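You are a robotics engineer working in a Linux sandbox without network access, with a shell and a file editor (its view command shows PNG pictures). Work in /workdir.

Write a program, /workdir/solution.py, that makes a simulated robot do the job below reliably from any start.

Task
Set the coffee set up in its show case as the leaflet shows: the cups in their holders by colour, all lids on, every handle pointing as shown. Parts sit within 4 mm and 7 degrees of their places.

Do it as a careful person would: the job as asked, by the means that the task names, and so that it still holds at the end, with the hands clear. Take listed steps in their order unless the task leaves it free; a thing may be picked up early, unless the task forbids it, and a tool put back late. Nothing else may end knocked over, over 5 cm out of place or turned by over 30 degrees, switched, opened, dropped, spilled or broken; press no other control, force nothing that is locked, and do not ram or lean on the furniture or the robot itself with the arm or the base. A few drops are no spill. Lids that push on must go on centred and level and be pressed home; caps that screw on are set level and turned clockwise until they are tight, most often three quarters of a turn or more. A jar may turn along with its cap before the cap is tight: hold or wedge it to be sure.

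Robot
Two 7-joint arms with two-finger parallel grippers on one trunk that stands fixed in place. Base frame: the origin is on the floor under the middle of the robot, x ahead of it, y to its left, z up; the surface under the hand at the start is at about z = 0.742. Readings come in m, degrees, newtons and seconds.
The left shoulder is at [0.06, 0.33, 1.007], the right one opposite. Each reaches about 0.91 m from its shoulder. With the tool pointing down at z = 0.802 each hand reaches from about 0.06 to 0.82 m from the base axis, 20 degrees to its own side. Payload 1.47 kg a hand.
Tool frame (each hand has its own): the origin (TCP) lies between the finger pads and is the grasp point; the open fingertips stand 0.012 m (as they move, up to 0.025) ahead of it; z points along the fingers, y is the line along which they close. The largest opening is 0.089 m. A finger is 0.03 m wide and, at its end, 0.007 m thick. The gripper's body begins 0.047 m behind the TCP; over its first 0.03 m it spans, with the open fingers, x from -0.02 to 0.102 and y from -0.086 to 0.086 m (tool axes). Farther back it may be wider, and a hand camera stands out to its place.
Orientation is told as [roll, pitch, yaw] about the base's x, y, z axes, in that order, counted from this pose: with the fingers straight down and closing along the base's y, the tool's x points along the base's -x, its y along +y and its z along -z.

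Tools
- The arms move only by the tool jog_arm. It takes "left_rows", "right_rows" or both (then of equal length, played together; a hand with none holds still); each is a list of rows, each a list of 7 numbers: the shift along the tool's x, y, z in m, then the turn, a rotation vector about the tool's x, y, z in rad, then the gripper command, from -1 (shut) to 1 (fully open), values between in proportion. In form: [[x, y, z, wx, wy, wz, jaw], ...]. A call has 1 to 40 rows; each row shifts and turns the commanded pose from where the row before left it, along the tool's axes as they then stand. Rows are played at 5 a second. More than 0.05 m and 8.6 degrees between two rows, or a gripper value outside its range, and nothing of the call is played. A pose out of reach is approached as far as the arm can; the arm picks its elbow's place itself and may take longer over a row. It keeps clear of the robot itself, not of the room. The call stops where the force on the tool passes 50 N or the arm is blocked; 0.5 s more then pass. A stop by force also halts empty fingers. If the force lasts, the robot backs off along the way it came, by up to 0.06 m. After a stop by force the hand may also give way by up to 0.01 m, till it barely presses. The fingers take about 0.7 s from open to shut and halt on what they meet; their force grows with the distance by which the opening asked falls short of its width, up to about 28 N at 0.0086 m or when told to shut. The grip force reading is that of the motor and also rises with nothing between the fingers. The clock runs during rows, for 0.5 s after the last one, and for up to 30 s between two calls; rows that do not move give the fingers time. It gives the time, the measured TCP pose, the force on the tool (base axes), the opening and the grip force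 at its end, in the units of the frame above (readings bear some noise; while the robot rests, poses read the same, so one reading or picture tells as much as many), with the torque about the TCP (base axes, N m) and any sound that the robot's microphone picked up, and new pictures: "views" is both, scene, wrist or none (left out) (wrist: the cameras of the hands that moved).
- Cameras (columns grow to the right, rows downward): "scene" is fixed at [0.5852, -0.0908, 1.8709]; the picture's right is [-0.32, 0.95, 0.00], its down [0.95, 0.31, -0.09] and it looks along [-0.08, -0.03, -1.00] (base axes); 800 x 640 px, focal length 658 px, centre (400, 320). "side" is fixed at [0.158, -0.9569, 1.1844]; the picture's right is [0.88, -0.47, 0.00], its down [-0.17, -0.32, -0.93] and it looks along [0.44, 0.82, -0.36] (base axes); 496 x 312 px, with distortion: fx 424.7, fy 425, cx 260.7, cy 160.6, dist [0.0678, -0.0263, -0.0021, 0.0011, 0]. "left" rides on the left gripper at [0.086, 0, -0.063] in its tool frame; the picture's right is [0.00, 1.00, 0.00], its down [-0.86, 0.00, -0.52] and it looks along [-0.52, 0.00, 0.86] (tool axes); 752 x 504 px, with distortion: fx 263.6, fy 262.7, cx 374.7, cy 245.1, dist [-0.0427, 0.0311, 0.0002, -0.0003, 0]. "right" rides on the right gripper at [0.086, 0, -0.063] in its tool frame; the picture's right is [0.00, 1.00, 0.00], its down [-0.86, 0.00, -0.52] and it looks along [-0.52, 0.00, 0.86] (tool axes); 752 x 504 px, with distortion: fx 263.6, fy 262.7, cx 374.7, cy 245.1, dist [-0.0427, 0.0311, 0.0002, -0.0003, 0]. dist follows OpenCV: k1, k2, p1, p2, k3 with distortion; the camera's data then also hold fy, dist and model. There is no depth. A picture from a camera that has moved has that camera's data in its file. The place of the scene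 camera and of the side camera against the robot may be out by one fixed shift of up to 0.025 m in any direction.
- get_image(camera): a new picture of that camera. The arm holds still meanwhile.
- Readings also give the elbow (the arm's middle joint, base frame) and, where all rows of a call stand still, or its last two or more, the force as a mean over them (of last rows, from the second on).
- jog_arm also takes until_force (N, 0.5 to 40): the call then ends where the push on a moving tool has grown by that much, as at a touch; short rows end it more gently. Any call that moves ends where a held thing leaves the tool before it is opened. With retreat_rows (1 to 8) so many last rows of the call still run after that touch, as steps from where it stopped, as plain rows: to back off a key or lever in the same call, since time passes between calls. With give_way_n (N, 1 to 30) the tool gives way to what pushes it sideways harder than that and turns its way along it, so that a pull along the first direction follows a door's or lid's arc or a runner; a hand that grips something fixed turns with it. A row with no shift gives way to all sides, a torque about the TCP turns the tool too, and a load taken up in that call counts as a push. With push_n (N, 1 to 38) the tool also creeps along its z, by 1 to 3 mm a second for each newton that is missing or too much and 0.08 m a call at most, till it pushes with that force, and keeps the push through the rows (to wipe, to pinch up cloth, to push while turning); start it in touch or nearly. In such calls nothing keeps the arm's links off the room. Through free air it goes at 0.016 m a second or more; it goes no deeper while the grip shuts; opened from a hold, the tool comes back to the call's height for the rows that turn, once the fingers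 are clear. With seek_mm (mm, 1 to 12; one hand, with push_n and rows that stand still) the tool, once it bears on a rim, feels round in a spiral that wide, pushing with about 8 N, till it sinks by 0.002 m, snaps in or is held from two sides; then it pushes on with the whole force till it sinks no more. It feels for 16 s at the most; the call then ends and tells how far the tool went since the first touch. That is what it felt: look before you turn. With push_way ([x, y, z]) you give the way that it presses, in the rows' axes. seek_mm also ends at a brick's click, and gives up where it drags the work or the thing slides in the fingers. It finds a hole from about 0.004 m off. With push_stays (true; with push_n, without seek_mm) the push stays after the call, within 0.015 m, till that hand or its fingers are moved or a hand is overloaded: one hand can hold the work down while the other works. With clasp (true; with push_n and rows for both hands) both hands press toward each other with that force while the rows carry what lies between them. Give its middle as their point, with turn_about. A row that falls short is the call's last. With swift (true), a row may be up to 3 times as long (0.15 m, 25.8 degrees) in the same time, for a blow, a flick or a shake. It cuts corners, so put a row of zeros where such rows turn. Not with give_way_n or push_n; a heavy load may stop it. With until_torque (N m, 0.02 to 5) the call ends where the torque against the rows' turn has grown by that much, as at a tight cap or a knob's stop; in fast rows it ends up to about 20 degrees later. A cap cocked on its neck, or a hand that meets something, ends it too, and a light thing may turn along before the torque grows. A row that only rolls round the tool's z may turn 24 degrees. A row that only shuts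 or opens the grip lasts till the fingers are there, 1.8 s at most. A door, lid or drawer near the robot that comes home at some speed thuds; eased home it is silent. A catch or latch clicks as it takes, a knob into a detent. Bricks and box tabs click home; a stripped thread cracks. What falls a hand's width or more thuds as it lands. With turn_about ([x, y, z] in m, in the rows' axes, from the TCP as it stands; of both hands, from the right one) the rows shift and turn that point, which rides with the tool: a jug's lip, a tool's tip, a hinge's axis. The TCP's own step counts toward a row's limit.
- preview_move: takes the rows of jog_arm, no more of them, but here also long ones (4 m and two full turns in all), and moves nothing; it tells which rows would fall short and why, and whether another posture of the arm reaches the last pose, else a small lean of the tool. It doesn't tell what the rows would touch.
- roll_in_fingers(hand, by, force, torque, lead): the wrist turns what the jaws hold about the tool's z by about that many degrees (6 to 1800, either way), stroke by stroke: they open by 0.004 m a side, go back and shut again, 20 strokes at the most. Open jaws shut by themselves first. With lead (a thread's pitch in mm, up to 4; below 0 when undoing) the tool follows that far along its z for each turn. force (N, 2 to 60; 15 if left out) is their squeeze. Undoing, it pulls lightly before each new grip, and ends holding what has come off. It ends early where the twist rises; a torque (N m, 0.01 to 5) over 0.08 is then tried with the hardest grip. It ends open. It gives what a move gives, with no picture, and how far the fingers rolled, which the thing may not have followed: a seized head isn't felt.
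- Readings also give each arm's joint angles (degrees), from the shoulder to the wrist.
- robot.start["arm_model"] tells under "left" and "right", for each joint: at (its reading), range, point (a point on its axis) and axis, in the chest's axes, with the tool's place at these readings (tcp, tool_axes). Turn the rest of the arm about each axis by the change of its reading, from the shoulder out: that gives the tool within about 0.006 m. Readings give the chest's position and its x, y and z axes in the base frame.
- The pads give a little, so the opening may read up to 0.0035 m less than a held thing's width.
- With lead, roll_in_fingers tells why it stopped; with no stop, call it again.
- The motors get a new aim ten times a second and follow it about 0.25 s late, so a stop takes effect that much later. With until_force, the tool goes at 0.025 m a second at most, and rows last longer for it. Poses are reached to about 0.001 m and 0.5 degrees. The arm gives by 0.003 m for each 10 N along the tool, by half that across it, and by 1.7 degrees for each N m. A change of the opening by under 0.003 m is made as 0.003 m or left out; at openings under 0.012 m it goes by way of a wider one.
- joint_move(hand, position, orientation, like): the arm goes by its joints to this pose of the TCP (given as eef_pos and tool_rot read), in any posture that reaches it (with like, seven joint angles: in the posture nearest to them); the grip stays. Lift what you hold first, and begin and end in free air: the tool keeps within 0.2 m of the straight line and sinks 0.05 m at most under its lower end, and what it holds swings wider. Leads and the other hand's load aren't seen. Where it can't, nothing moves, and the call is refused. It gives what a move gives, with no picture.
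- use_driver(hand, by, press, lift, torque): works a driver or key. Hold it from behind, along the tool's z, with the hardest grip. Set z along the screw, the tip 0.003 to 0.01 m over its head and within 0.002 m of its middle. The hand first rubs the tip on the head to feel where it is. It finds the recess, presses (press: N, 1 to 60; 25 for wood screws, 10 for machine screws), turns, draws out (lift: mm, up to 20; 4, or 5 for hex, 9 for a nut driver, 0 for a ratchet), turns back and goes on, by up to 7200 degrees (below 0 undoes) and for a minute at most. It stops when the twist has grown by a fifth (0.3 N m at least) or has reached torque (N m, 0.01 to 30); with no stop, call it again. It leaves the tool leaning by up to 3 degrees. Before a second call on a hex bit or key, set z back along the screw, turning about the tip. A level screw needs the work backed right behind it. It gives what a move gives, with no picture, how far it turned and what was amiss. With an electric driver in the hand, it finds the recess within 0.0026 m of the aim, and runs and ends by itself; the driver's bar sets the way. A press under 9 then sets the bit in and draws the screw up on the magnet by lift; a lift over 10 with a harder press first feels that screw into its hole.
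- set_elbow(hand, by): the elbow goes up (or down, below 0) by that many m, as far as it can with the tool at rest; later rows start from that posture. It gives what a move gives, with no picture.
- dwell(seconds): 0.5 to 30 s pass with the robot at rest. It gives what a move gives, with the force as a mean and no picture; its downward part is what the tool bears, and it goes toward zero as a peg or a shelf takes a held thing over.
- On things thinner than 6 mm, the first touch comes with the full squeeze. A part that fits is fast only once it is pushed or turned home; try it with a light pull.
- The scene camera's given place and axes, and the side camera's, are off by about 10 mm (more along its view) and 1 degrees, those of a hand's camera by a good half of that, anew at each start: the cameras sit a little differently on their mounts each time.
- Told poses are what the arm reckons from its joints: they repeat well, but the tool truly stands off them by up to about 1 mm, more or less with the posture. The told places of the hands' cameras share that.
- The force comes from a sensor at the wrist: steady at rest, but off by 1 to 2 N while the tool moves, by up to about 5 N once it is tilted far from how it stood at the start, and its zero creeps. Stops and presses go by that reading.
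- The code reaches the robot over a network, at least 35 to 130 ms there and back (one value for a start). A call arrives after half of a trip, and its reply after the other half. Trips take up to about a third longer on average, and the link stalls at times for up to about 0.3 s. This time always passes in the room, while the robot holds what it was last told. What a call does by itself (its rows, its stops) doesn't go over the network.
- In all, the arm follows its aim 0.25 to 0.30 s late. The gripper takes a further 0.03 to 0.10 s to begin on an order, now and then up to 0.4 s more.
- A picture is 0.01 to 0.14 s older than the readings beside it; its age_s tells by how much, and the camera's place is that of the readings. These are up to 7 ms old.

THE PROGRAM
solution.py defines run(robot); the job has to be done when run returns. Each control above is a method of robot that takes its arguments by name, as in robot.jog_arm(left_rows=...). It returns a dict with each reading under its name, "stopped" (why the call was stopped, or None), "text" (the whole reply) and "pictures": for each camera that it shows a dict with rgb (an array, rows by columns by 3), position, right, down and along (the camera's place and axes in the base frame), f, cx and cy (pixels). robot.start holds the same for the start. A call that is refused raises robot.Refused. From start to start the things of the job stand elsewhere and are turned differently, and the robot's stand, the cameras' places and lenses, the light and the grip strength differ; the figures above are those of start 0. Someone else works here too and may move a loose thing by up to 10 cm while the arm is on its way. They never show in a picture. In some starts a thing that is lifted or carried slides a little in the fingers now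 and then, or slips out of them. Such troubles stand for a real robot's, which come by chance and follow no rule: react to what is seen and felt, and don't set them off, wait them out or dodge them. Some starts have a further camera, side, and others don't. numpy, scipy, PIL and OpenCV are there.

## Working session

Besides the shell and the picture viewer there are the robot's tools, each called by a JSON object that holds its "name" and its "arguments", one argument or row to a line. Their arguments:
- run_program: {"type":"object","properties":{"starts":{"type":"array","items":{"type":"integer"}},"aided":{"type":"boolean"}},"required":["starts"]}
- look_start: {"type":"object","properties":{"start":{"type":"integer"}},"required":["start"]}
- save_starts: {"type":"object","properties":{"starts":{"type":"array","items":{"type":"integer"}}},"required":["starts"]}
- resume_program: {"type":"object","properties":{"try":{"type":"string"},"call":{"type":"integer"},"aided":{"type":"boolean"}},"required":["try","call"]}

Start 0 reads:
t: 0.0
left_eef_pos: [0.4206, 0.1927, 1.0679]
left_tool_rot: [-0.1, -0.1, 0.0]
left_force: [0.0, 0.0, 0.0]
left_torque: [0.0, 0.0, 0.0]
left_opening: 0.0887
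left_grasp_force: 0.1
left_joint angles: [72.3, -25.8, -41.1, 118.2, -16.8, 82.0, -143.6]
left_elbow: [0.065, 0.428, 1.288]
right_eef_pos: [0.4431, -0.1335, 0.9883]
right_tool_rot: [0.0, 0.0, 0.0]
right_force: [0.0, 0.0, 0.0]
right_torque: [0.0, 0.0, 0.0]
right_opening: 0.0887
right_grasp_force: 0.0
right_joint angles: [49.0, -8.7, -20.6, 122.2, -3.4, 66.0, -150.1]
right_elbow: [0.077, -0.3391, 1.3043]
chest position: [-0.0, -0.0001, 1.0071]
chest axes: [[1.0, -0.0002, 0.0], [0.0002, 1.0, 0.0], [0.0, 0.0, 1.0]]
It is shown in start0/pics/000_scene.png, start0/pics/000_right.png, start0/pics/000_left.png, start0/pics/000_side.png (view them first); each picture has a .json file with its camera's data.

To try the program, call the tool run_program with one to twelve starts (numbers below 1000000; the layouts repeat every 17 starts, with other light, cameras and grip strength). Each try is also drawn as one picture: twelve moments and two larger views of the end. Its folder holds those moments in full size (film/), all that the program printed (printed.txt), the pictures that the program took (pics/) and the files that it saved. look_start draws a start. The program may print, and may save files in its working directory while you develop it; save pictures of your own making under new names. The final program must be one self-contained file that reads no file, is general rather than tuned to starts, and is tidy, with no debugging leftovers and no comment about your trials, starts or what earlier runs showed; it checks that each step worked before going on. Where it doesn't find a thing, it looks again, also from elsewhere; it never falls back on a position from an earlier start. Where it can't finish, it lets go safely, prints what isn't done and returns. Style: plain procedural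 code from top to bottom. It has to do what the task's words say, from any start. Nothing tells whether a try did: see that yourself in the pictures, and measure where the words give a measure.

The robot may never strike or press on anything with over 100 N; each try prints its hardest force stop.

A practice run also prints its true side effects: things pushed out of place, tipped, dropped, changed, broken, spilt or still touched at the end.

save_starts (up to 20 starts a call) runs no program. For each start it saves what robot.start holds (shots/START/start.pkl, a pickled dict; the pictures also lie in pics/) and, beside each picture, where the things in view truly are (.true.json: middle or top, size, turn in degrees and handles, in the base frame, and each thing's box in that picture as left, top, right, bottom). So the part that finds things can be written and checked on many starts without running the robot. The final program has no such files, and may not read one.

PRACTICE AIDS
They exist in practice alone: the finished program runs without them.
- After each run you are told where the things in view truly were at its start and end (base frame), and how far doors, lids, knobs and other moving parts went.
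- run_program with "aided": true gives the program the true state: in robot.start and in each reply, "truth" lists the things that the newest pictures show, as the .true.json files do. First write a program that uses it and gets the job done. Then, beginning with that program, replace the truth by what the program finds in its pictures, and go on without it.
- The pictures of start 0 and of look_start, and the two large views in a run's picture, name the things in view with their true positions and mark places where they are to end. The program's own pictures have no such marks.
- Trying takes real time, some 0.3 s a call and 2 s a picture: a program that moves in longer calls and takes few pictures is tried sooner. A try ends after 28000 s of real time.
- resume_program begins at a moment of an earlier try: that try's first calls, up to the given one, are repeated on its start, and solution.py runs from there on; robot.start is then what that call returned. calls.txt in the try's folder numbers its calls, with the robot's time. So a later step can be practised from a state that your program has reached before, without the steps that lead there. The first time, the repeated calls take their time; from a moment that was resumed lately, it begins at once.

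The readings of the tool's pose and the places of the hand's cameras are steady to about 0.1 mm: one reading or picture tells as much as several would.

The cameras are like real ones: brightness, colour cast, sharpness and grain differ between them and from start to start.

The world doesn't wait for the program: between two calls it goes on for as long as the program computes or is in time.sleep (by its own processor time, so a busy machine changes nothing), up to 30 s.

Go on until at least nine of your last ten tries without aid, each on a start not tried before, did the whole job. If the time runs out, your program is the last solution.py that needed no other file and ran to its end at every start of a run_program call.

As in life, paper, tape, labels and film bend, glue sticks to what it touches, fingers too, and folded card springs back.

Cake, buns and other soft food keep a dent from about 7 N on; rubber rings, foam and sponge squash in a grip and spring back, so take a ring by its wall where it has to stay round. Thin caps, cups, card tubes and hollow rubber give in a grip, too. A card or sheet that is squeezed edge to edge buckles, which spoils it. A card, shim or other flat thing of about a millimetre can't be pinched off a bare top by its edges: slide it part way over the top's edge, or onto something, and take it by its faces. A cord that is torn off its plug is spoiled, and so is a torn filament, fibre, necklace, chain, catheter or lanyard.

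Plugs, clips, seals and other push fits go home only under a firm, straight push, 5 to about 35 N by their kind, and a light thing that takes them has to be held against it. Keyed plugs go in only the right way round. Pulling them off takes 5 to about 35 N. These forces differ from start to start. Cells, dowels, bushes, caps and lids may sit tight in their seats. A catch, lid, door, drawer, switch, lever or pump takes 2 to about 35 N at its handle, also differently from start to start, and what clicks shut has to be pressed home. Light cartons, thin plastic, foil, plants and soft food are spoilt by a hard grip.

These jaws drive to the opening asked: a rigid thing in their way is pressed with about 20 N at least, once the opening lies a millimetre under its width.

```bash
cd /workdir; ls -laR . | head -50; cat start0/pics/*.json; nproc; free -g; python3 -c "import cv2, scipy, numpy; print(cv2.__version__, scipy.__version__, numpy.__version__)"
```

```text
.:
total 16
drwxr-xr-x  4 agent agent 4096 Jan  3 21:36 .
drwxr-xr-x 22 root  root  4096 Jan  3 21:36 ..
drwxr-xr-x  2 agent agent 4096 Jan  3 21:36 pics
drwxr-xr-x  3 agent agent 4096 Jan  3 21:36 start0

./pics:
total 8
drwxr-xr-x 2 agent agent 4096 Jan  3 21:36 .
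drwxr-xr-x 4 agent agent 4096 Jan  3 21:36 ..

./start0:
total 12
drwxr-xr-x 3 agent agent 4096 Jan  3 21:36 .
drwxr-xr-x 4 agent agent 4096 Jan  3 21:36 ..
drwxr-xr-x 2 agent agent 4096 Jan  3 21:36 pics

./start0/pics:
total 1992
drwxr-xr-x 2 agent agent   4096 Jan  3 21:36 .
drwxr-xr-x 3 agent agent   4096 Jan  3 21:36 ..
-rw-r--r-- 1 agent agent    274 Jan  1  1970 000_left.json
-rw-r--r-- 1 agent agent 493546 Jan  1  1970 000_left.png
-rw-r--r-- 1 agent agent    276 Jan  1  1970 000_right.json
-rw-r--r-- 1 agent agent 524566 Jan  1  1970 000_right.png
-rw-r--r-- 1 agent agent    199 Jan  1  1970 000_scene.json
-rw-r--r-- 1 agent agent 720191 Jan  1  1970 000_scene.png
-rw-r--r-- 1 agent agent    275 Jan  1  1970 000_side.json
-rw-r--r-- 1 agent agent 268225 Jan  1  1970 000_side.png
{"position": [0.3349, 0.1929, 1.1308], "right": [-0.0001, 1.0, -0.002], "down": [0.8559, 0.0011, 0.5172], "along": [0.5172, -0.0016, -0.8559], "f": 263.6, "cx": 374.7, "cy": 245.1, "fy": 262.7, "dist": [-0.0427, 0.0311, 0.0002, -0.0003, 0], "model": "radial", "age_s": 0.04}{"position": [0.3578, -0.133, 1.0517], "right": [-0.0013, 1.0, -0.0008], "down": [0.8566, 0.0016, 0.5161], "along": [0.5161, -0.0001, -0.8566], "f": 263.6, "cx": 374.7, "cy": 245.1, "fy": 262.7, "dist": [-0.0427, 0.0311, 0.0002, -0.0003, 0], "model": "radial", "age_s": 0.026}{"position": [0.5852, -0.0908, 1.8709], "right": [-0.3155, 0.9489, 0.0], "down": [0.9454, 0.3144, -0.0859], "along": [-0.0815, -0.0271, -0.9963], "f": 657.5, "cx": 400.0, "cy": 320.0, "age_s": 0.028}{"position": [0.158, -0.9569, 1.1844], "right": [0.882, -0.4712, 0.0], "down": [-0.1715, -0.3211, -0.9314], "along": [0.4389, 0.8215, -0.364], "f": 424.7, "cx": 260.7, "cy": 160.6, "fy": 425.0, "dist": [0.0678, -0.0263, -0.0021, 0.0011, 0], "model": "radial",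 "age_s": 0.043}2
               total        used        free      shared  buff/cache   available
Mem:               3           0           3           0           0           3
Swap:              0           0           0
4.12.0 1.16.1 2.3.5
```

View /workdir/start0/pics/000_scene.png

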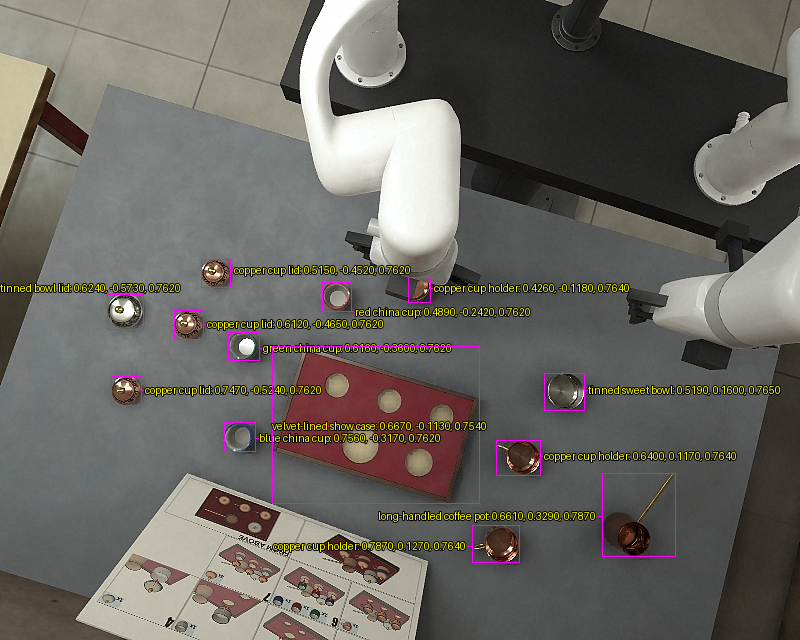

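View /workdir/start0/pics/000_right.png

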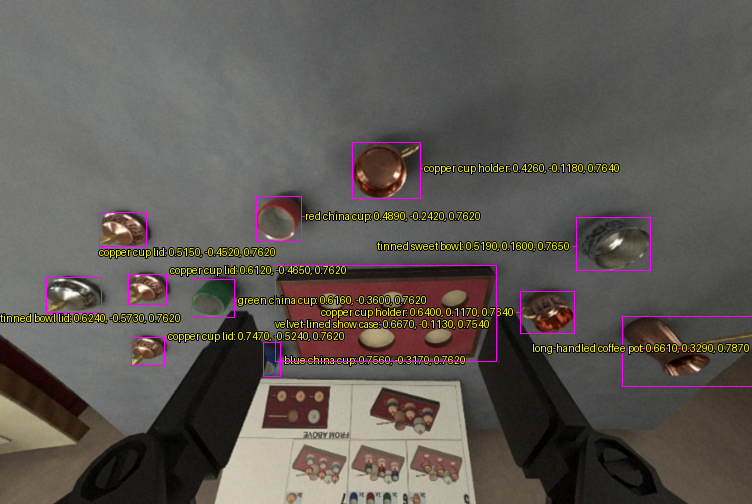

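View /workdir/start0/pics/000_left.png

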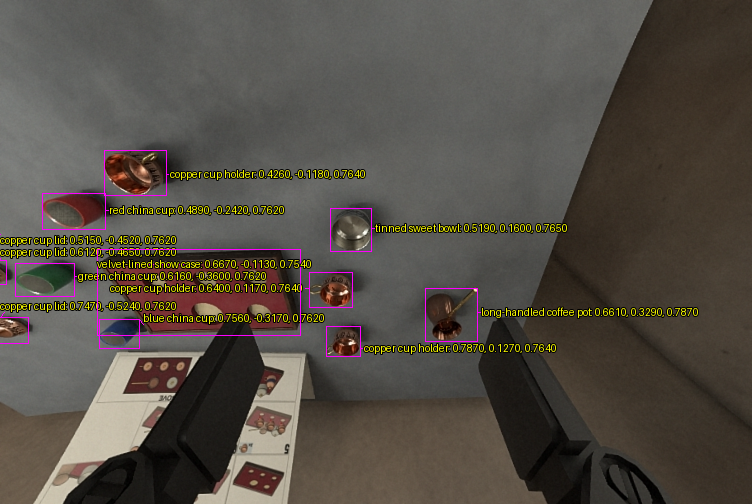

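View /workdir/start0/pics/000_side.png

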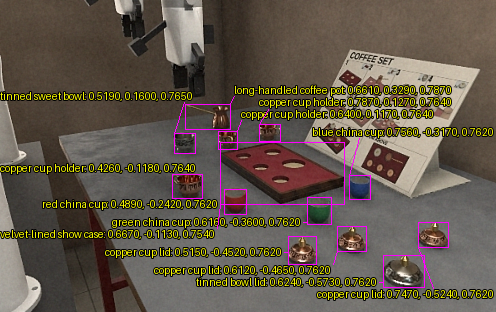

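{"name": "save_starts", "arguments": {
  "starts": [0,1,2,3,4,5,6,7,8,9,10,11,12,13,14,15,16,17,18,19]
}}

```text
shots/0: start.pkl, pics/000_scene.true.json, pics/000_right.true.json, pics/000_left.true.json, pics/000_side.true.json
shots/1: start.pkl, pics/000_scene.true.json, pics/000_right.true.json, pics/000_left.true.json, pics/000_side.true.json
shots/2: start.pkl, pics/000_scene.true.json, pics/000_right.true.json, pics/000_left.true.json, pics/000_side.true.json
shots/3: start.pkl, pics/000_scene.true.json, pics/000_right.true.json, pics/000_left.true.json, pics/000_side.true.json
shots/4: start.pkl, pics/000_scene.true.json, pics/000_right.true.json, pics/000_left.true.json, pics/000_side.true.json
shots/5: start.pkl, pics/000_scene.true.json, pics/000_right.true.json, pics/000_left.true.json, pics/000_side.true.json
shots/6: start.pkl, pics/000_scene.true.json, pics/000_right.true.json, pics/000_left.true.json, pics/000_side.true.json
shots/7: start.pkl, pics/000_scene.true.json, pics/000_right.true.json, pics/000_left.true.json, pics/000_side.true.json
shots/8: start.pkl, pics/000_scene.true.json, pics/000_right.true.json, pics/000_left.true.json, pics/000_side.true.json
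shots/9: start.pkl, pics/000_scene.true.json, pics/000_right.true.json, pics/000_left.true.json, pics/000_side.true.json
shots/10: start.pkl, pics/000_scene.true.json, pics/000_right.true.json, pics/000_left.true.json, pics/000_side.true.json
shots/11: start.pkl, pics/000_scene.true.json, pics/000_right.true.json, pics/000_left.true.json, pics/000_side.true.json
shots/12: start.pkl, pics/000_scene.true.json, pics/000_right.true.json, pics/000_left.true.json, pics/000_side.true.json
shots/13: start.pkl, pics/000_scene.true.json, pics/000_right.true.json, pics/000_left.true.json, pics/000_side.true.json
shots/14: start.pkl, pics/000_scene.true.json, pics/000_right.true.json, pics/000_left.true.json, pics/000_side.true.json
shots/15: start.pkl, pics/000_scene.true.json, pics/000_right.true.json, pics/000_left.true.json, pics/000_side.true.json
shots/16: start.pkl, pics/000_scene.true.json, pics/000_right.true.json, pics/000_left.true.json, pics/000_side.true.json
shots/17: start.pkl, pics/000_scene.true.json, pics/000_right.true.json, pics/000_left.true.json, pics/000_side.true.json
shots/18: start.pkl, pics/000_scene.true.json, pics/000_right.true.json, pics/000_left.true.json, pics/000_side.true.json
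shots/19: start.pkl, pics/000_scene.true.json, pics/000_right.true.json, pics/000_left.true.json, pics/000_side.true.json
```

```bash
cd /workdir; ls shots/0 shots/0/pics; cat shots/0/pics/000_scene.true.json; python3 -c "
import pickle
d=pickle.load(open('shots/0/start.pkl','rb'))
for k,v in d.items():
    if k=='pictures':
        for c,p in v.items():
            print(c,{a:(b if a!='rgb' else b.shape) for a,b in p.items()})
    else: print(k,repr(v))
"
```

```text
shots/0:
pics
start.pkl

shots/0/pics:
000_left.json
000_left.png
000_left.true.json
000_right.json
000_right.png
000_right.true.json
000_scene.json
000_scene.png
000_scene.true.json
000_side.json
000_side.png
000_side.true.json
{"time_s": 0.0, "things": [{"name": "copper cup holder", "centre": [0.426, -0.118, 0.764], "size": [0.075, 0.054, 0.044], "yaw": 124.0, "tilt": 0, "foot_top_z": [0.742, 0.786], "box": [408, 277, 430, 302]}, {"name": "blue china cup", "centre": [0.756, -0.317, 0.762], "size": [0.045, 0.045, 0.04], "yaw": -77.0, "tilt": 0, "foot_top_z": [0.742, 0.782], "box": [224, 422, 255, 451]}, {"name": "copper cup lid", "centre": [0.515, -0.452, 0.762], "size": [0.048, 0.048, 0.04], "yaw": 152.0, "tilt": 0, "foot_top_z": [0.742, 0.782], "box": [201, 259, 230, 287]}, {"name": "copper cup holder", "centre": [0.64, 0.117, 0.764], "size": [0.075, 0.054, 0.044], "yaw": -97.0, "tilt": 0, "foot_top_z": [0.742, 0.786], "box": [496, 440, 540, 475]}, {"name": "red china cup", "centre": [0.489, -0.242, 0.762], "size": [0.045, 0.045, 0.04], "yaw": -170.0, "tilt": 0, "foot_top_z": [0.742, 0.782], "box": [322, 282, 351, 311]}, {"name": "copper cup lid", "centre": [0.612, -0.465, 0.762], "size": [0.048, 0.048, 0.04], "yaw": -72.0, "tilt": 0, "foot_top_z": [0.742, 0.782], "box": [174, 310, 203, 339]}, {"name":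 "copper cup holder", "centre": [0.787, 0.127, 0.764], "size": [0.075, 0.054, 0.044], "yaw": -63.0, "tilt": 0, "foot_top_z": [0.742, 0.786], "box": [472, 525, 519, 562]}, {"name": "green china cup", "centre": [0.616, -0.36, 0.762], "size": [0.045, 0.045, 0.04], "yaw": 116.0, "tilt": 0, "foot_top_z": [0.742, 0.782], "box": [228, 332, 259, 360]}, {"name": "copper cup lid", "centre": [0.747, -0.524, 0.762], "size": [0.048, 0.048, 0.04], "yaw": 138.0, "tilt": 0, "foot_top_z": [0.742, 0.782], "box": [111, 376, 141, 405]}, {"name": "tinned sweet bowl", "centre": [0.519, 0.16, 0.765], "size": [0.059, 0.059, 0.046], "yaw": 39.0, "tilt": 0, "foot_top_z": [0.742, 0.788], "box": [544, 373, 584, 410]}, {"name": "tinned bowl lid", "centre": [0.624, -0.573, 0.762], "size": [0.059, 0.059, 0.04], "yaw": 17.0, "tilt": 0, "foot_top_z": [0.742, 0.782], "box": [107, 294, 143, 329]}, {"name": "long-handled coffee pot", "centre": [0.661, 0.329, 0.787], "size": [0.145, 0.058, 0.091], "yaw": 170.0, "tilt": 0, "foot_top_z": [0.742, 0.832], "box": [602, 473, 675, 556]}, {"name": "velvet-lined show case", "centre": [0.667, -0.113, 0.754], "size": [0.3, 0.176, 0.025], "yaw": -88.0, "tilt": 0, "foot_top_z": [0.742, 0.767], "box": [272, 346, 479, 503]}]}stopped None
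text 't: 0.0\nleft_eef_pos: [0.4206, 0.1927, 1.0679]\nleft_tool_rot: [-0.1, -0.1, 0.0]\nleft_force: [0.0, 0.0, 0.0]\nleft_torque: [0.0, 0.0, 0.0]\nleft_opening: 0.0887\nleft_grasp_force: 0.1\nleft_joint angles: [72.3, -25.8, -41.1, 118.2, -16.8, 82.0, -143.6]\nleft_elbow: [0.065, 0.428, 1.288]\nright_eef_pos: [0.4431, -0.1335, 0.9883]\nright_tool_rot: [0.0, 0.0, 0.0]\nright_force: [0.0, 0.0, 0.0]\nright_torque: [0.0, 0.0, 0.0]\nright_opening: 0.0887\nright_grasp_force: 0.0\nright_joint angles: [49.0, -8.7, -20.6, 122.2, -3.4, 66.0, -150.1]\nright_elbow: [0.077, -0.3391, 1.3043]\nchest position: [-0.0, -0.0001, 1.0071]\nchest axes: [[1.0, -0.0002, 0.0], [0.0002, 1.0, 0.0], [0.0, 0.0, 1.0]]'
t 0.0
left_eef_pos [0.4206, 0.1927, 1.0679]
left_tool_rot [-0.1, -0.1, 0.0]
left_force [0.0, 0.0, 0.0]
left_torque [0.0, 0.0, 0.0]
left_opening 0.0887
left_grasp_force 0.1
left_joint angles [72.3, -25.8, -41.1, 118.2, -16.8, 82.0, -143.6]
left_elbow [0.065, 0.428, 1.288]
right_eef_pos [0.4431, -0.1335, 0.9883]
right_tool_rot [0.0, 0.0, 0.0]
right_force [0.0, 0.0, 0.0]
right_torque [0.0, 0.0, 0.0]
right_opening 0.0887
right_grasp_force 0.0
right_joint angles [49.0, -8.7, -20.6, 122.2, -3.4, 66.0, -150.1]
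right_elbow [0.077, -0.3391, 1.3043]
chest position [-0.0, -0.0001, 1.0071]
chest axes [[1.0, -0.0002, 0.0], [0.0002, 1.0, 0.0], [0.0, 0.0, 1.0]]
scene {'position': array([ 0.5852, -0.0908,  1.8709]), 'right': array([-0.3155,  0.9489,  0.    ]), 'down': array([ 0.9454,  0.3144, -0.0859]), 'along': array([-0.0815, -0.0271, -0.9963]), 'f': 657.5, 'cx': 400.0, 'cy': 320.0, 'age_s': 0.028, 'rgb': (640, 800, 3)}
right {'position': array([ 0.3578, -0.133 ,  1.0517]), 'right': array([-1.3e-03,  1.0e+00, -8.0e-04]), 'down': array([0.8566, 0.0016, 0.5161]), 'along': array([ 5.161e-01, -1.000e-04, -8.566e-01]), 'f': 263.6, 'cx': 374.7, 'cy': 245.1, 'fy': 262.7, 'dist': array([-0.0427,  0.0311,  0.0002, -0.0003,  0.    ]), 'model': 'radial', 'age_s': 0.026, 'rgb': (504, 752, 3)}
left {'position': array([0.3349, 0.1929, 1.1308]), 'right': array([-1.e-04,  1.e+00, -2.e-03]), 'down': array([0.8559, 0.0011, 0.5172]), 'along': array([ 0.5172, -0.0016, -0.8559]), 'f': 263.6, 'cx': 374.7, 'cy': 245.1, 'fy': 262.7, 'dist': array([-0.0427,  0.0311,  0.0002, -0.0003,  0.    ]), 'model': 'radial', 'age_s': 0.04, 'rgb': (504, 752, 3)}
side {'position': array([ 0.158 , -0.9569,  1.1844]), 'right': array([ 0.882 , -0.4712,  0.    ]), 'down': array([-0.1715, -0.3211, -0.9314]), 'along': array([ 0.4389,  0.8215, -0.364 ]), 'f': 424.7, 'cx': 260.7, 'cy': 160.6, 'fy': 425.0, 'dist': array([ 0.0678, -0.0263, -0.0021,  0.0011,  0.    ]), 'model': 'radial', 'age_s': 0.043, 'rgb': (312, 496, 3)}
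arm_model {'left': {'at': [72.3, -25.77, -41.13, 118.2, -16.76, 82.03, -143.56], 'range': [[-175.0, 175.0], [-116.0, 118.0], [-175.0, 175.0], [-3.0, 181.0], [-175.0, 175.0], [-95.0, 178.0], [-175.0, 175.0]], 'point': [[0.06, 0.33, 0.0], [0.06, 0.33, 0.0], [0.0213, 0.4514, 0.2639], [0.065, 0.4279, 0.281], [0.3592, 0.2382, 0.3077], [0.3592, 0.2382, 0.3077], [0.4205, 0.1928, 0.2108]], 'axis': [[0.0, 0.0, -1.0], [0.9526, 0.3041, 0.0], [0.1322, -0.4142, -0.9005], [0.5375, 0.7933, -0.286], [-0.7965, 0.589, 0.1368], [0.5945, 0.8041, -0.0004], [-0.0013, 0.0015, 1.0]], 'slides': [False, False, False, False, False, False, False], 'tcp': [0.4207, 0.1926, 0.061], 'tool_axes': [[-1.0, 0.0007, -0.0013], [0.0007, 1.0, -0.0015], [0.0013, -0.0015, -1.0]]}, 'right': {'at': [48.97, -8.7, -20.64, 122.23, -3.36, 65.95, -150.09], 'range': [[-175.0, 175.0], [-116.0, 118.0], [-175.0, 175.0], [-3.0, 181.0], [-175.0, 175.0], [-95.0, 178.0], [-175.0, 175.0]], 'point': [[0.06, -0.33, 0.0], [0.06, -0.33, 0.0], [0.0309, -0.3634, 0.2896], [0.0768, -0.3389, 0.2971], [0.3774, -0.1711, 0.2281], [0.3774, -0.1711, 0.2281], [0.4433, -0.1333, 0.1311]], 'axis': [[0.0, 0.0, 1.0], [-0.7544, 0.6565, 0.0], [-0.0993, -0.1141, 0.9885], [-0.4773, 0.8771, 0.0533], [0.7915, 0.4554, -0.4075], [-0.4988, 0.8667, -0.0002], [0.0001, -0.0002, -1.0]], 'slides': [False, False, False, False, False, False, False], 'tcp': [0.4433, -0.1333, -0.0187], 'tool_axes': [[-1.0, -0.0002, -0.0001], [-0.0002, 1.0, -0.0002], [0.0001, -0.0002, -1.0]]}}
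```

View /workdir/shots/0/pics/000_scene.png

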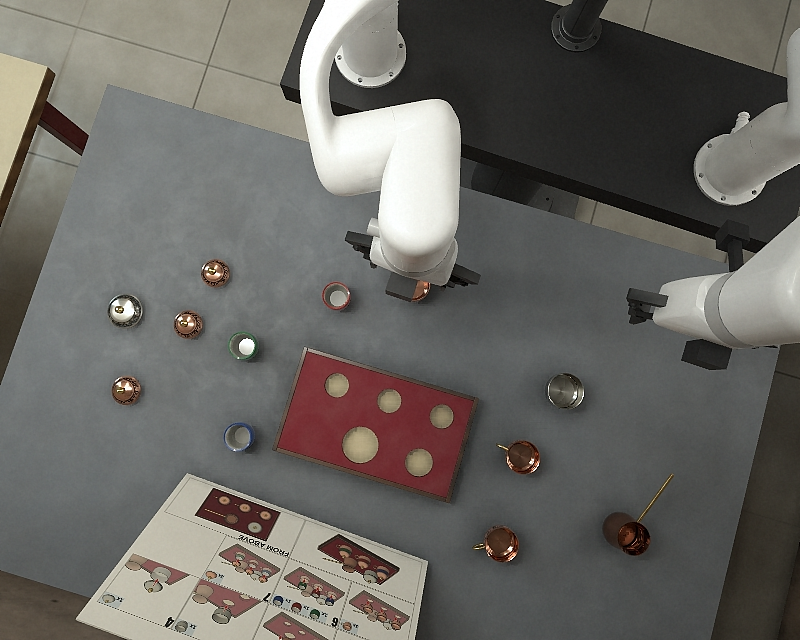

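```bash
cd /workdir; mkdir -p v; python3 -c "
import cv2,numpy as np,json,pickle
for g in range(5):
    ims=[]
    for s in range(4*g,4*g+4):
        im=cv2.imread(f'shots/{s}/pics/000_scene.png'); im=cv2.resize(im,(800,640)); cv2.putText(im,str(s),(10,30),0,1,(0,255,255),2); ims.append(im)
    cv2.imwrite(f'v/m{g}.jpg',np.vstack([np.hstack(ims[:2]),np.hstack(ims[2:])]),[1,90])
for s in range(20):
    d=pickle.load(open(f'shots/{s}/start.pkl','rb'))
    print('==',s,{c:(p['rgb'].shape[:2],p['f']) for c,p in d['pictures'].items()}, d['pictures']['scene']['position'])
    T={}
    for c in d['pictures']:
        for t in json.load(open(f'shots/{s}/pics/000_{c}.true.json'))['things']:
            T[(t['name'],tuple(t['centre']))]=t
    seen=set()
    for k in sorted(T):
        t=T[k]
        n=sum(1 for q in T if q[0]==k[0])
        if k[0] not in seen and (s<3 or 'case' in k[0]): print('  ',n,t['name'],t['centre'],t['size'],t['yaw'],t['foot_top_z'])
        seen.add(k[0])
    print('  ',len(T),sorted(seen))
"
```

```text
== 0 {'scene': ((640, 800), 657.5), 'right': ((504, 752), 263.6), 'left': ((504, 752), 263.6), 'side': ((312, 496), 424.7)} [ 0.5852 -0.0908  1.8709]
   1 blue china cup [0.756, -0.317, 0.762] [0.045, 0.045, 0.04] -77.0 [0.742, 0.782]
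   3 copper cup holder [0.426, -0.118, 0.764] [0.075, 0.054, 0.044] 124.0 [0.742, 0.786]
   3 copper cup lid [0.515, -0.452, 0.762] [0.048, 0.048, 0.04] 152.0 [0.742, 0.782]
   1 green china cup [0.616, -0.36, 0.762] [0.045, 0.045, 0.04] 116.0 [0.742, 0.782]
   1 long-handled coffee pot [0.661, 0.329, 0.787] [0.145, 0.058, 0.091] 170.0 [0.742, 0.832]
   1 red china cup [0.489, -0.242, 0.762] [0.045, 0.045, 0.04] -170.0 [0.742, 0.782]
   1 tinned bowl lid [0.624, -0.573, 0.762] [0.059, 0.059, 0.04] 17.0 [0.742, 0.782]
   1 tinned sweet bowl [0.519, 0.16, 0.765] [0.059, 0.059, 0.046] 39.0 [0.742, 0.788]
   1 velvet-lined show case [0.667, -0.113, 0.754] [0.3, 0.176, 0.025] -88.0 [0.742, 0.767]
   13 ['blue china cup', 'copper cup holder', 'copper cup lid', 'green china cup', 'long-handled coffee pot', 'red china cup', 'tinned bowl lid', 'tinned sweet bowl', 'velvet-lined show case']
== 1 {'scene': ((640, 800), 610.8), 'right': ((504, 752), 263.6), 'left': ((504, 752), 263.6), 'side': ((312, 496), 422.2)} [ 0.3067 -0.2614  1.9229]
   1 blue china cup [0.689, -0.433, 0.768] [0.045, 0.045, 0.04] 81.0 [0.748, 0.788]
   3 copper cup holder [0.524, 0.097, 0.77] [0.075, 0.054, 0.044] 65.0 [0.748, 0.792]
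   3 copper cup lid [0.31, -0.379, 0.768] [0.048, 0.048, 0.04] 5.0 [0.748, 0.788]
   1 green china cup [0.542, -0.385, 0.768] [0.045, 0.045, 0.04] 169.0 [0.748, 0.788]
   1 long-handled coffee pot [0.706, 0.232, 0.793] [0.145, 0.058, 0.091] 11.0 [0.748, 0.839]
   1 red china cup [0.45, -0.32, 0.768] [0.045, 0.045, 0.04] 66.0 [0.748, 0.788]
   1 tinned bowl lid [0.621, -0.717, 0.768] [0.059, 0.059, 0.04] 65.0 [0.748, 0.788]
   1 tinned sweet bowl [0.503, 0.282, 0.771] [0.059, 0.059, 0.046] -9.0 [0.748, 0.794]
   1 velvet-lined show case [0.648, -0.185, 0.761] [0.3, 0.176, 0.025] -96.0 [0.748, 0.773]
   13 ['blue china cup', 'copper cup holder', 'copper cup lid', 'green china cup', 'long-handled coffee pot', 'red china cup', 'tinned bowl lid', 'tinned sweet bowl', 'velvet-lined show case']
== 2 {'scene': ((640, 800), 712.3), 'right': ((504, 752), 263.6), 'left': ((504, 752), 263.6), 'side': ((312, 496), 424.7)} [ 0.158  -0.1488  1.7887]
   1 blue china cup [0.755, -0.404, 0.758] [0.045, 0.045, 0.04] -124.0 [0.738, 0.778]
   1 coffee set leaflet [0.897, -0.131, 0.87] [0.42, 0.193, 0.265] -88.0 [0.738, 1.003]
   3 copper cup holder [0.371, -0.014, 0.76] [0.075, 0.054, 0.044] 40.0 [0.738, 0.782]
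   3 copper cup lid [0.445, -0.433, 0.758] [0.048, 0.048, 0.04] 24.0 [0.738, 0.778]
   1 green china cup [0.67, -0.411, 0.758] [0.045, 0.045, 0.04] 67.0 [0.738, 0.778]
   1 long-handled coffee pot [0.577, 0.244, 0.783] [0.145, 0.058, 0.091] 144.0 [0.738, 0.828]
   1 red china cup [0.423, -0.26, 0.758] [0.045, 0.045, 0.04] 162.0 [0.738, 0.778]
   1 tinned bowl lid [0.553, -0.563, 0.758] [0.059, 0.059, 0.04] -31.0 [0.738, 0.778]
   1 tinned sweet bowl [0.455, -0.11, 0.761] [0.059, 0.059, 0.046] -101.0 [0.738, 0.784]
   1 velvet-lined show case [0.621, -0.136, 0.75] [0.3, 0.176, 0.025] -91.0 [0.738, 0.763]
   14 ['blue china cup', 'coffee set leaflet', 'copper cup holder', 'copper cup lid', 'green china cup', 'long-handled coffee pot', 'red china cup', 'tinned bowl lid', 'tinned sweet bowl', 'velvet-lined show case']
== 3 {'scene': ((640, 800), 879.2), 'right': ((504, 752), 263.6), 'left': ((504, 752), 263.6), 'side': ((312, 496), 419.8)} [ 0.2027 -0.4651  2.1223]
   1 velvet-lined show case [0.658, -0.211, 0.743] [0.3, 0.176, 0.025] -92.0 [0.731, 0.756]
   13 ['blue china cup', 'copper cup holder', 'copper cup lid', 'green china cup', 'long-handled coffee pot', 'red china cup', 'tinned bowl lid', 'tinned sweet bowl', 'velvet-lined show case']
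== 4 {'scene': ((640, 800), 772.1), 'right': ((504, 752), 263.6), 'left': ((504, 752), 263.6), 'side': ((312, 496), 424.7)} [ 0.3062 -0.364   1.792 ]
   1 velvet-lined show case [0.624, -0.285, 0.746] [0.3, 0.176, 0.025] -95.0 [0.734, 0.759]
   13 ['blue china cup', 'copper cup holder', 'copper cup lid', 'green china cup', 'long-handled coffee pot', 'red china cup', 'tinned bowl lid', 'tinned sweet bowl', 'velvet-lined show case']
== 5 {'scene': ((640, 800), 879.2), 'right': ((504, 752), 263.6), 'left': ((504, 752), 263.6), 'side': ((312, 496), 424.7)} [ 0.2001 -0.2435  2.1587]
   1 velvet-lined show case [0.642, -0.224, 0.758] [0.3, 0.176, 0.025] -94.0 [0.746, 0.771]
   13 ['blue china cup', 'copper cup holder', 'copper cup lid', 'green china cup', 'long-handled coffee pot', 'red china cup', 'tinned bowl lid', 'tinned sweet bowl', 'velvet-lined show case']
== 6 {'scene': ((640, 800), 879.2), 'right': ((504, 752), 263.6), 'left': ((504, 752), 263.6), 'side': ((312, 496), 424.7)} [0.2672 0.3061 2.1443]
   1 velvet-lined show case [0.651, -0.172, 0.762] [0.3, 0.176, 0.025] -94.0 [0.749, 0.774]
   13 ['blue china cup', 'copper cup holder', 'copper cup lid', 'green china cup', 'long-handled coffee pot', 'red china cup', 'tinned bowl lid', 'tinned sweet bowl', 'velvet-lined show case']
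== 7 {'scene': ((640, 800), 879.2), 'right': ((504, 752), 263.6), 'left': ((504, 752), 263.6), 'side': ((312, 496), 424.7)} [ 0.0744 -0.2991  2.1733]
   1 velvet-lined show case [0.622, -0.226, 0.762] [0.3, 0.176, 0.025] -93.0 [0.75, 0.775]
   13 ['blue china cup', 'copper cup holder', 'copper cup lid', 'green china cup', 'long-handled coffee pot', 'red china cup', 'tinned bowl lid', 'tinned sweet bowl', 'velvet-lined show case']
== 8 {'scene': ((640, 800), 876.6), 'right': ((504, 752), 263.6), 'left': ((504, 752), 263.6), 'side': ((312, 496), 403.7)} [ 0.1722 -0.2131  2.1295]
   1 velvet-lined show case [0.652, -0.067, 0.751] [0.3, 0.176, 0.025] -91.0 [0.739, 0.764]
   13 ['blue china cup', 'copper cup holder', 'copper cup lid', 'green china cup', 'long-handled coffee pot', 'red china cup', 'tinned bowl lid', 'tinned sweet bowl', 'velvet-lined show case']
== 9 {'scene': ((640, 800), 731.6), 'right': ((504, 752), 263.6), 'left': ((504, 752), 263.6), 'side': ((312, 496), 424.7)} [ 0.7551 -0.1703  1.8414]
   1 velvet-lined show case [0.682, -0.222, 0.748] [0.3, 0.176, 0.025] -85.0 [0.736, 0.761]
   13 ['blue china cup', 'copper cup holder', 'copper cup lid', 'green china cup', 'long-handled coffee pot', 'red china cup', 'tinned bowl lid', 'tinned sweet bowl', 'velvet-lined show case']
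== 10 {'scene': ((640, 800), 822.2), 'right': ((504, 752), 263.6), 'left': ((504, 752), 263.6), 'side': ((312, 496), 424.7)} [0.3561 0.1929 1.8457]
   1 velvet-lined show case [0.7, -0.073, 0.762] [0.3, 0.176, 0.025] -85.0 [0.75, 0.775]
   13 ['blue china cup', 'copper cup holder', 'copper cup lid', 'green china cup', 'long-handled coffee pot', 'red china cup', 'tinned bowl lid', 'tinned sweet bowl', 'velvet-lined show case']
== 11 {'scene': ((640, 800), 879.2), 'right': ((504, 752), 263.6), 'left': ((504, 752), 263.6), 'side': ((312, 496), 398.1)} [ 0.0507 -0.2159  2.1334]
   1 velvet-lined show case [0.63, -0.253, 0.749] [0.3, 0.176, 0.025] -94.0 [0.737, 0.762]
   13 ['blue china cup', 'copper cup holder', 'copper cup lid', 'green china cup', 'long-handled coffee pot', 'red china cup', 'tinned bowl lid', 'tinned sweet bowl', 'velvet-lined show case']
== 12 {'scene': ((640, 800), 662.7), 'right': ((504, 752), 263.6), 'left': ((504, 752), 263.6), 'side': ((312, 496), 391.9)} [ 0.4014 -0.3841  1.7889]
   1 velvet-lined show case [0.681, -0.153, 0.745] [0.3, 0.176, 0.025] -87.0 [0.733, 0.758]
   13 ['blue china cup', 'copper cup holder', 'copper cup lid', 'green china cup', 'long-handled coffee pot', 'red china cup', 'tinned bowl lid', 'tinned sweet bowl', 'velvet-lined show case']
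== 13 {'scene': ((640, 800), 879.2), 'right': ((504, 752), 263.6), 'left': ((504, 752), 263.6), 'side': ((312, 496), 424.7)} [ 0.2172 -0.3197  2.1843]
   1 velvet-lined show case [0.68, -0.186, 0.745] [0.3, 0.176, 0.025] -94.0 [0.733, 0.758]
   13 ['blue china cup', 'copper cup holder', 'copper cup lid', 'green china cup', 'long-handled coffee pot', 'red china cup', 'tinned bowl lid', 'tinned sweet bowl', 'velvet-lined show case']
== 14 {'scene': ((640, 800), 879.2), 'right': ((504, 752), 263.6), 'left': ((504, 752), 263.6), 'side': ((312, 496), 421.8)} [ 0.1872 -0.0081  2.0774]
   1 velvet-lined show case [0.678, -0.074, 0.75] [0.3, 0.176, 0.025] -90.0 [0.737, 0.762]
   13 ['blue china cup', 'copper cup holder', 'copper cup lid', 'green china cup', 'long-handled coffee pot', 'red china cup', 'tinned bowl lid', 'tinned sweet bowl', 'velvet-lined show case']
== 15 {'scene': ((640, 800), 879.2), 'right': ((504, 752), 263.6), 'left': ((504, 752), 263.6), 'side': ((312, 496), 363.8)} [ 0.1017 -0.3209  2.1241]
   1 velvet-lined show case [0.666, -0.314, 0.758] [0.3, 0.176, 0.025] -95.0 [0.745, 0.77]
   13 ['blue china cup', 'copper cup holder', 'copper cup lid', 'green china cup', 'long-handled coffee pot', 'red china cup', 'tinned bowl lid', 'tinned sweet bowl', 'velvet-lined show case']
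== 16 {'scene': ((640, 800), 642.1), 'right': ((504, 752), 263.6), 'left': ((504, 752), 263.6), 'side': ((312, 496), 410.2)} [ 0.3825 -0.3419  1.7902]
   1 velvet-lined show case [0.658, -0.199, 0.757] [0.3, 0.176, 0.025] -94.0 [0.744, 0.769]
   13 ['blue china cup', 'copper cup holder', 'copper cup lid', 'green china cup', 'long-handled coffee pot', 'red china cup', 'tinned bowl lid', 'tinned sweet bowl', 'velvet-lined show case']
== 17 {'scene': ((640, 800), 879.2), 'right': ((504, 752), 263.6), 'left': ((504, 752), 263.6), 'side': ((312, 496), 424.7)} [ 0.2266 -0.1746  2.179 ]
   1 velvet-lined show case [0.667, -0.113, 0.743] [0.3, 0.176, 0.025] -88.0 [0.73, 0.755]
   13 ['blue china cup', 'copper cup holder', 'copper cup lid', 'green china cup', 'long-handled coffee pot', 'red china cup', 'tinned bowl lid', 'tinned sweet bowl', 'velvet-lined show case']
== 18 {'scene': ((640, 800), 628.5), 'right': ((504, 752), 263.6), 'left': ((504, 752), 263.6), 'side': ((312, 496), 424.7)} [ 0.2772 -0.1628  1.8968]
   1 velvet-lined show case [0.648, -0.185, 0.743] [0.3, 0.176, 0.025] -96.0 [0.73, 0.755]
   13 ['blue china cup', 'copper cup holder', 'copper cup lid', 'green china cup', 'long-handled coffee pot', 'red china cup', 'tinned bowl lid', 'tinned sweet bowl', 'velvet-lined show case']
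== 19 {'scene': ((640, 800), 879.2), 'right': ((504, 752), 263.6), 'left': ((504, 752), 263.6), 'side': ((312, 496), 424.7)} [ 0.063  -0.3774  2.0978]
   1 velvet-lined show case [0.621, -0.136, 0.745] [0.3, 0.176, 0.025] -91.0 [0.732, 0.757]
   13 ['blue china cup', 'copper cup holder', 'copper cup lid', 'green china cup', 'long-handled coffee pot', 'red china cup', 'tinned bowl lid', 'tinned sweet bowl', 'velvet-lined show case']
```

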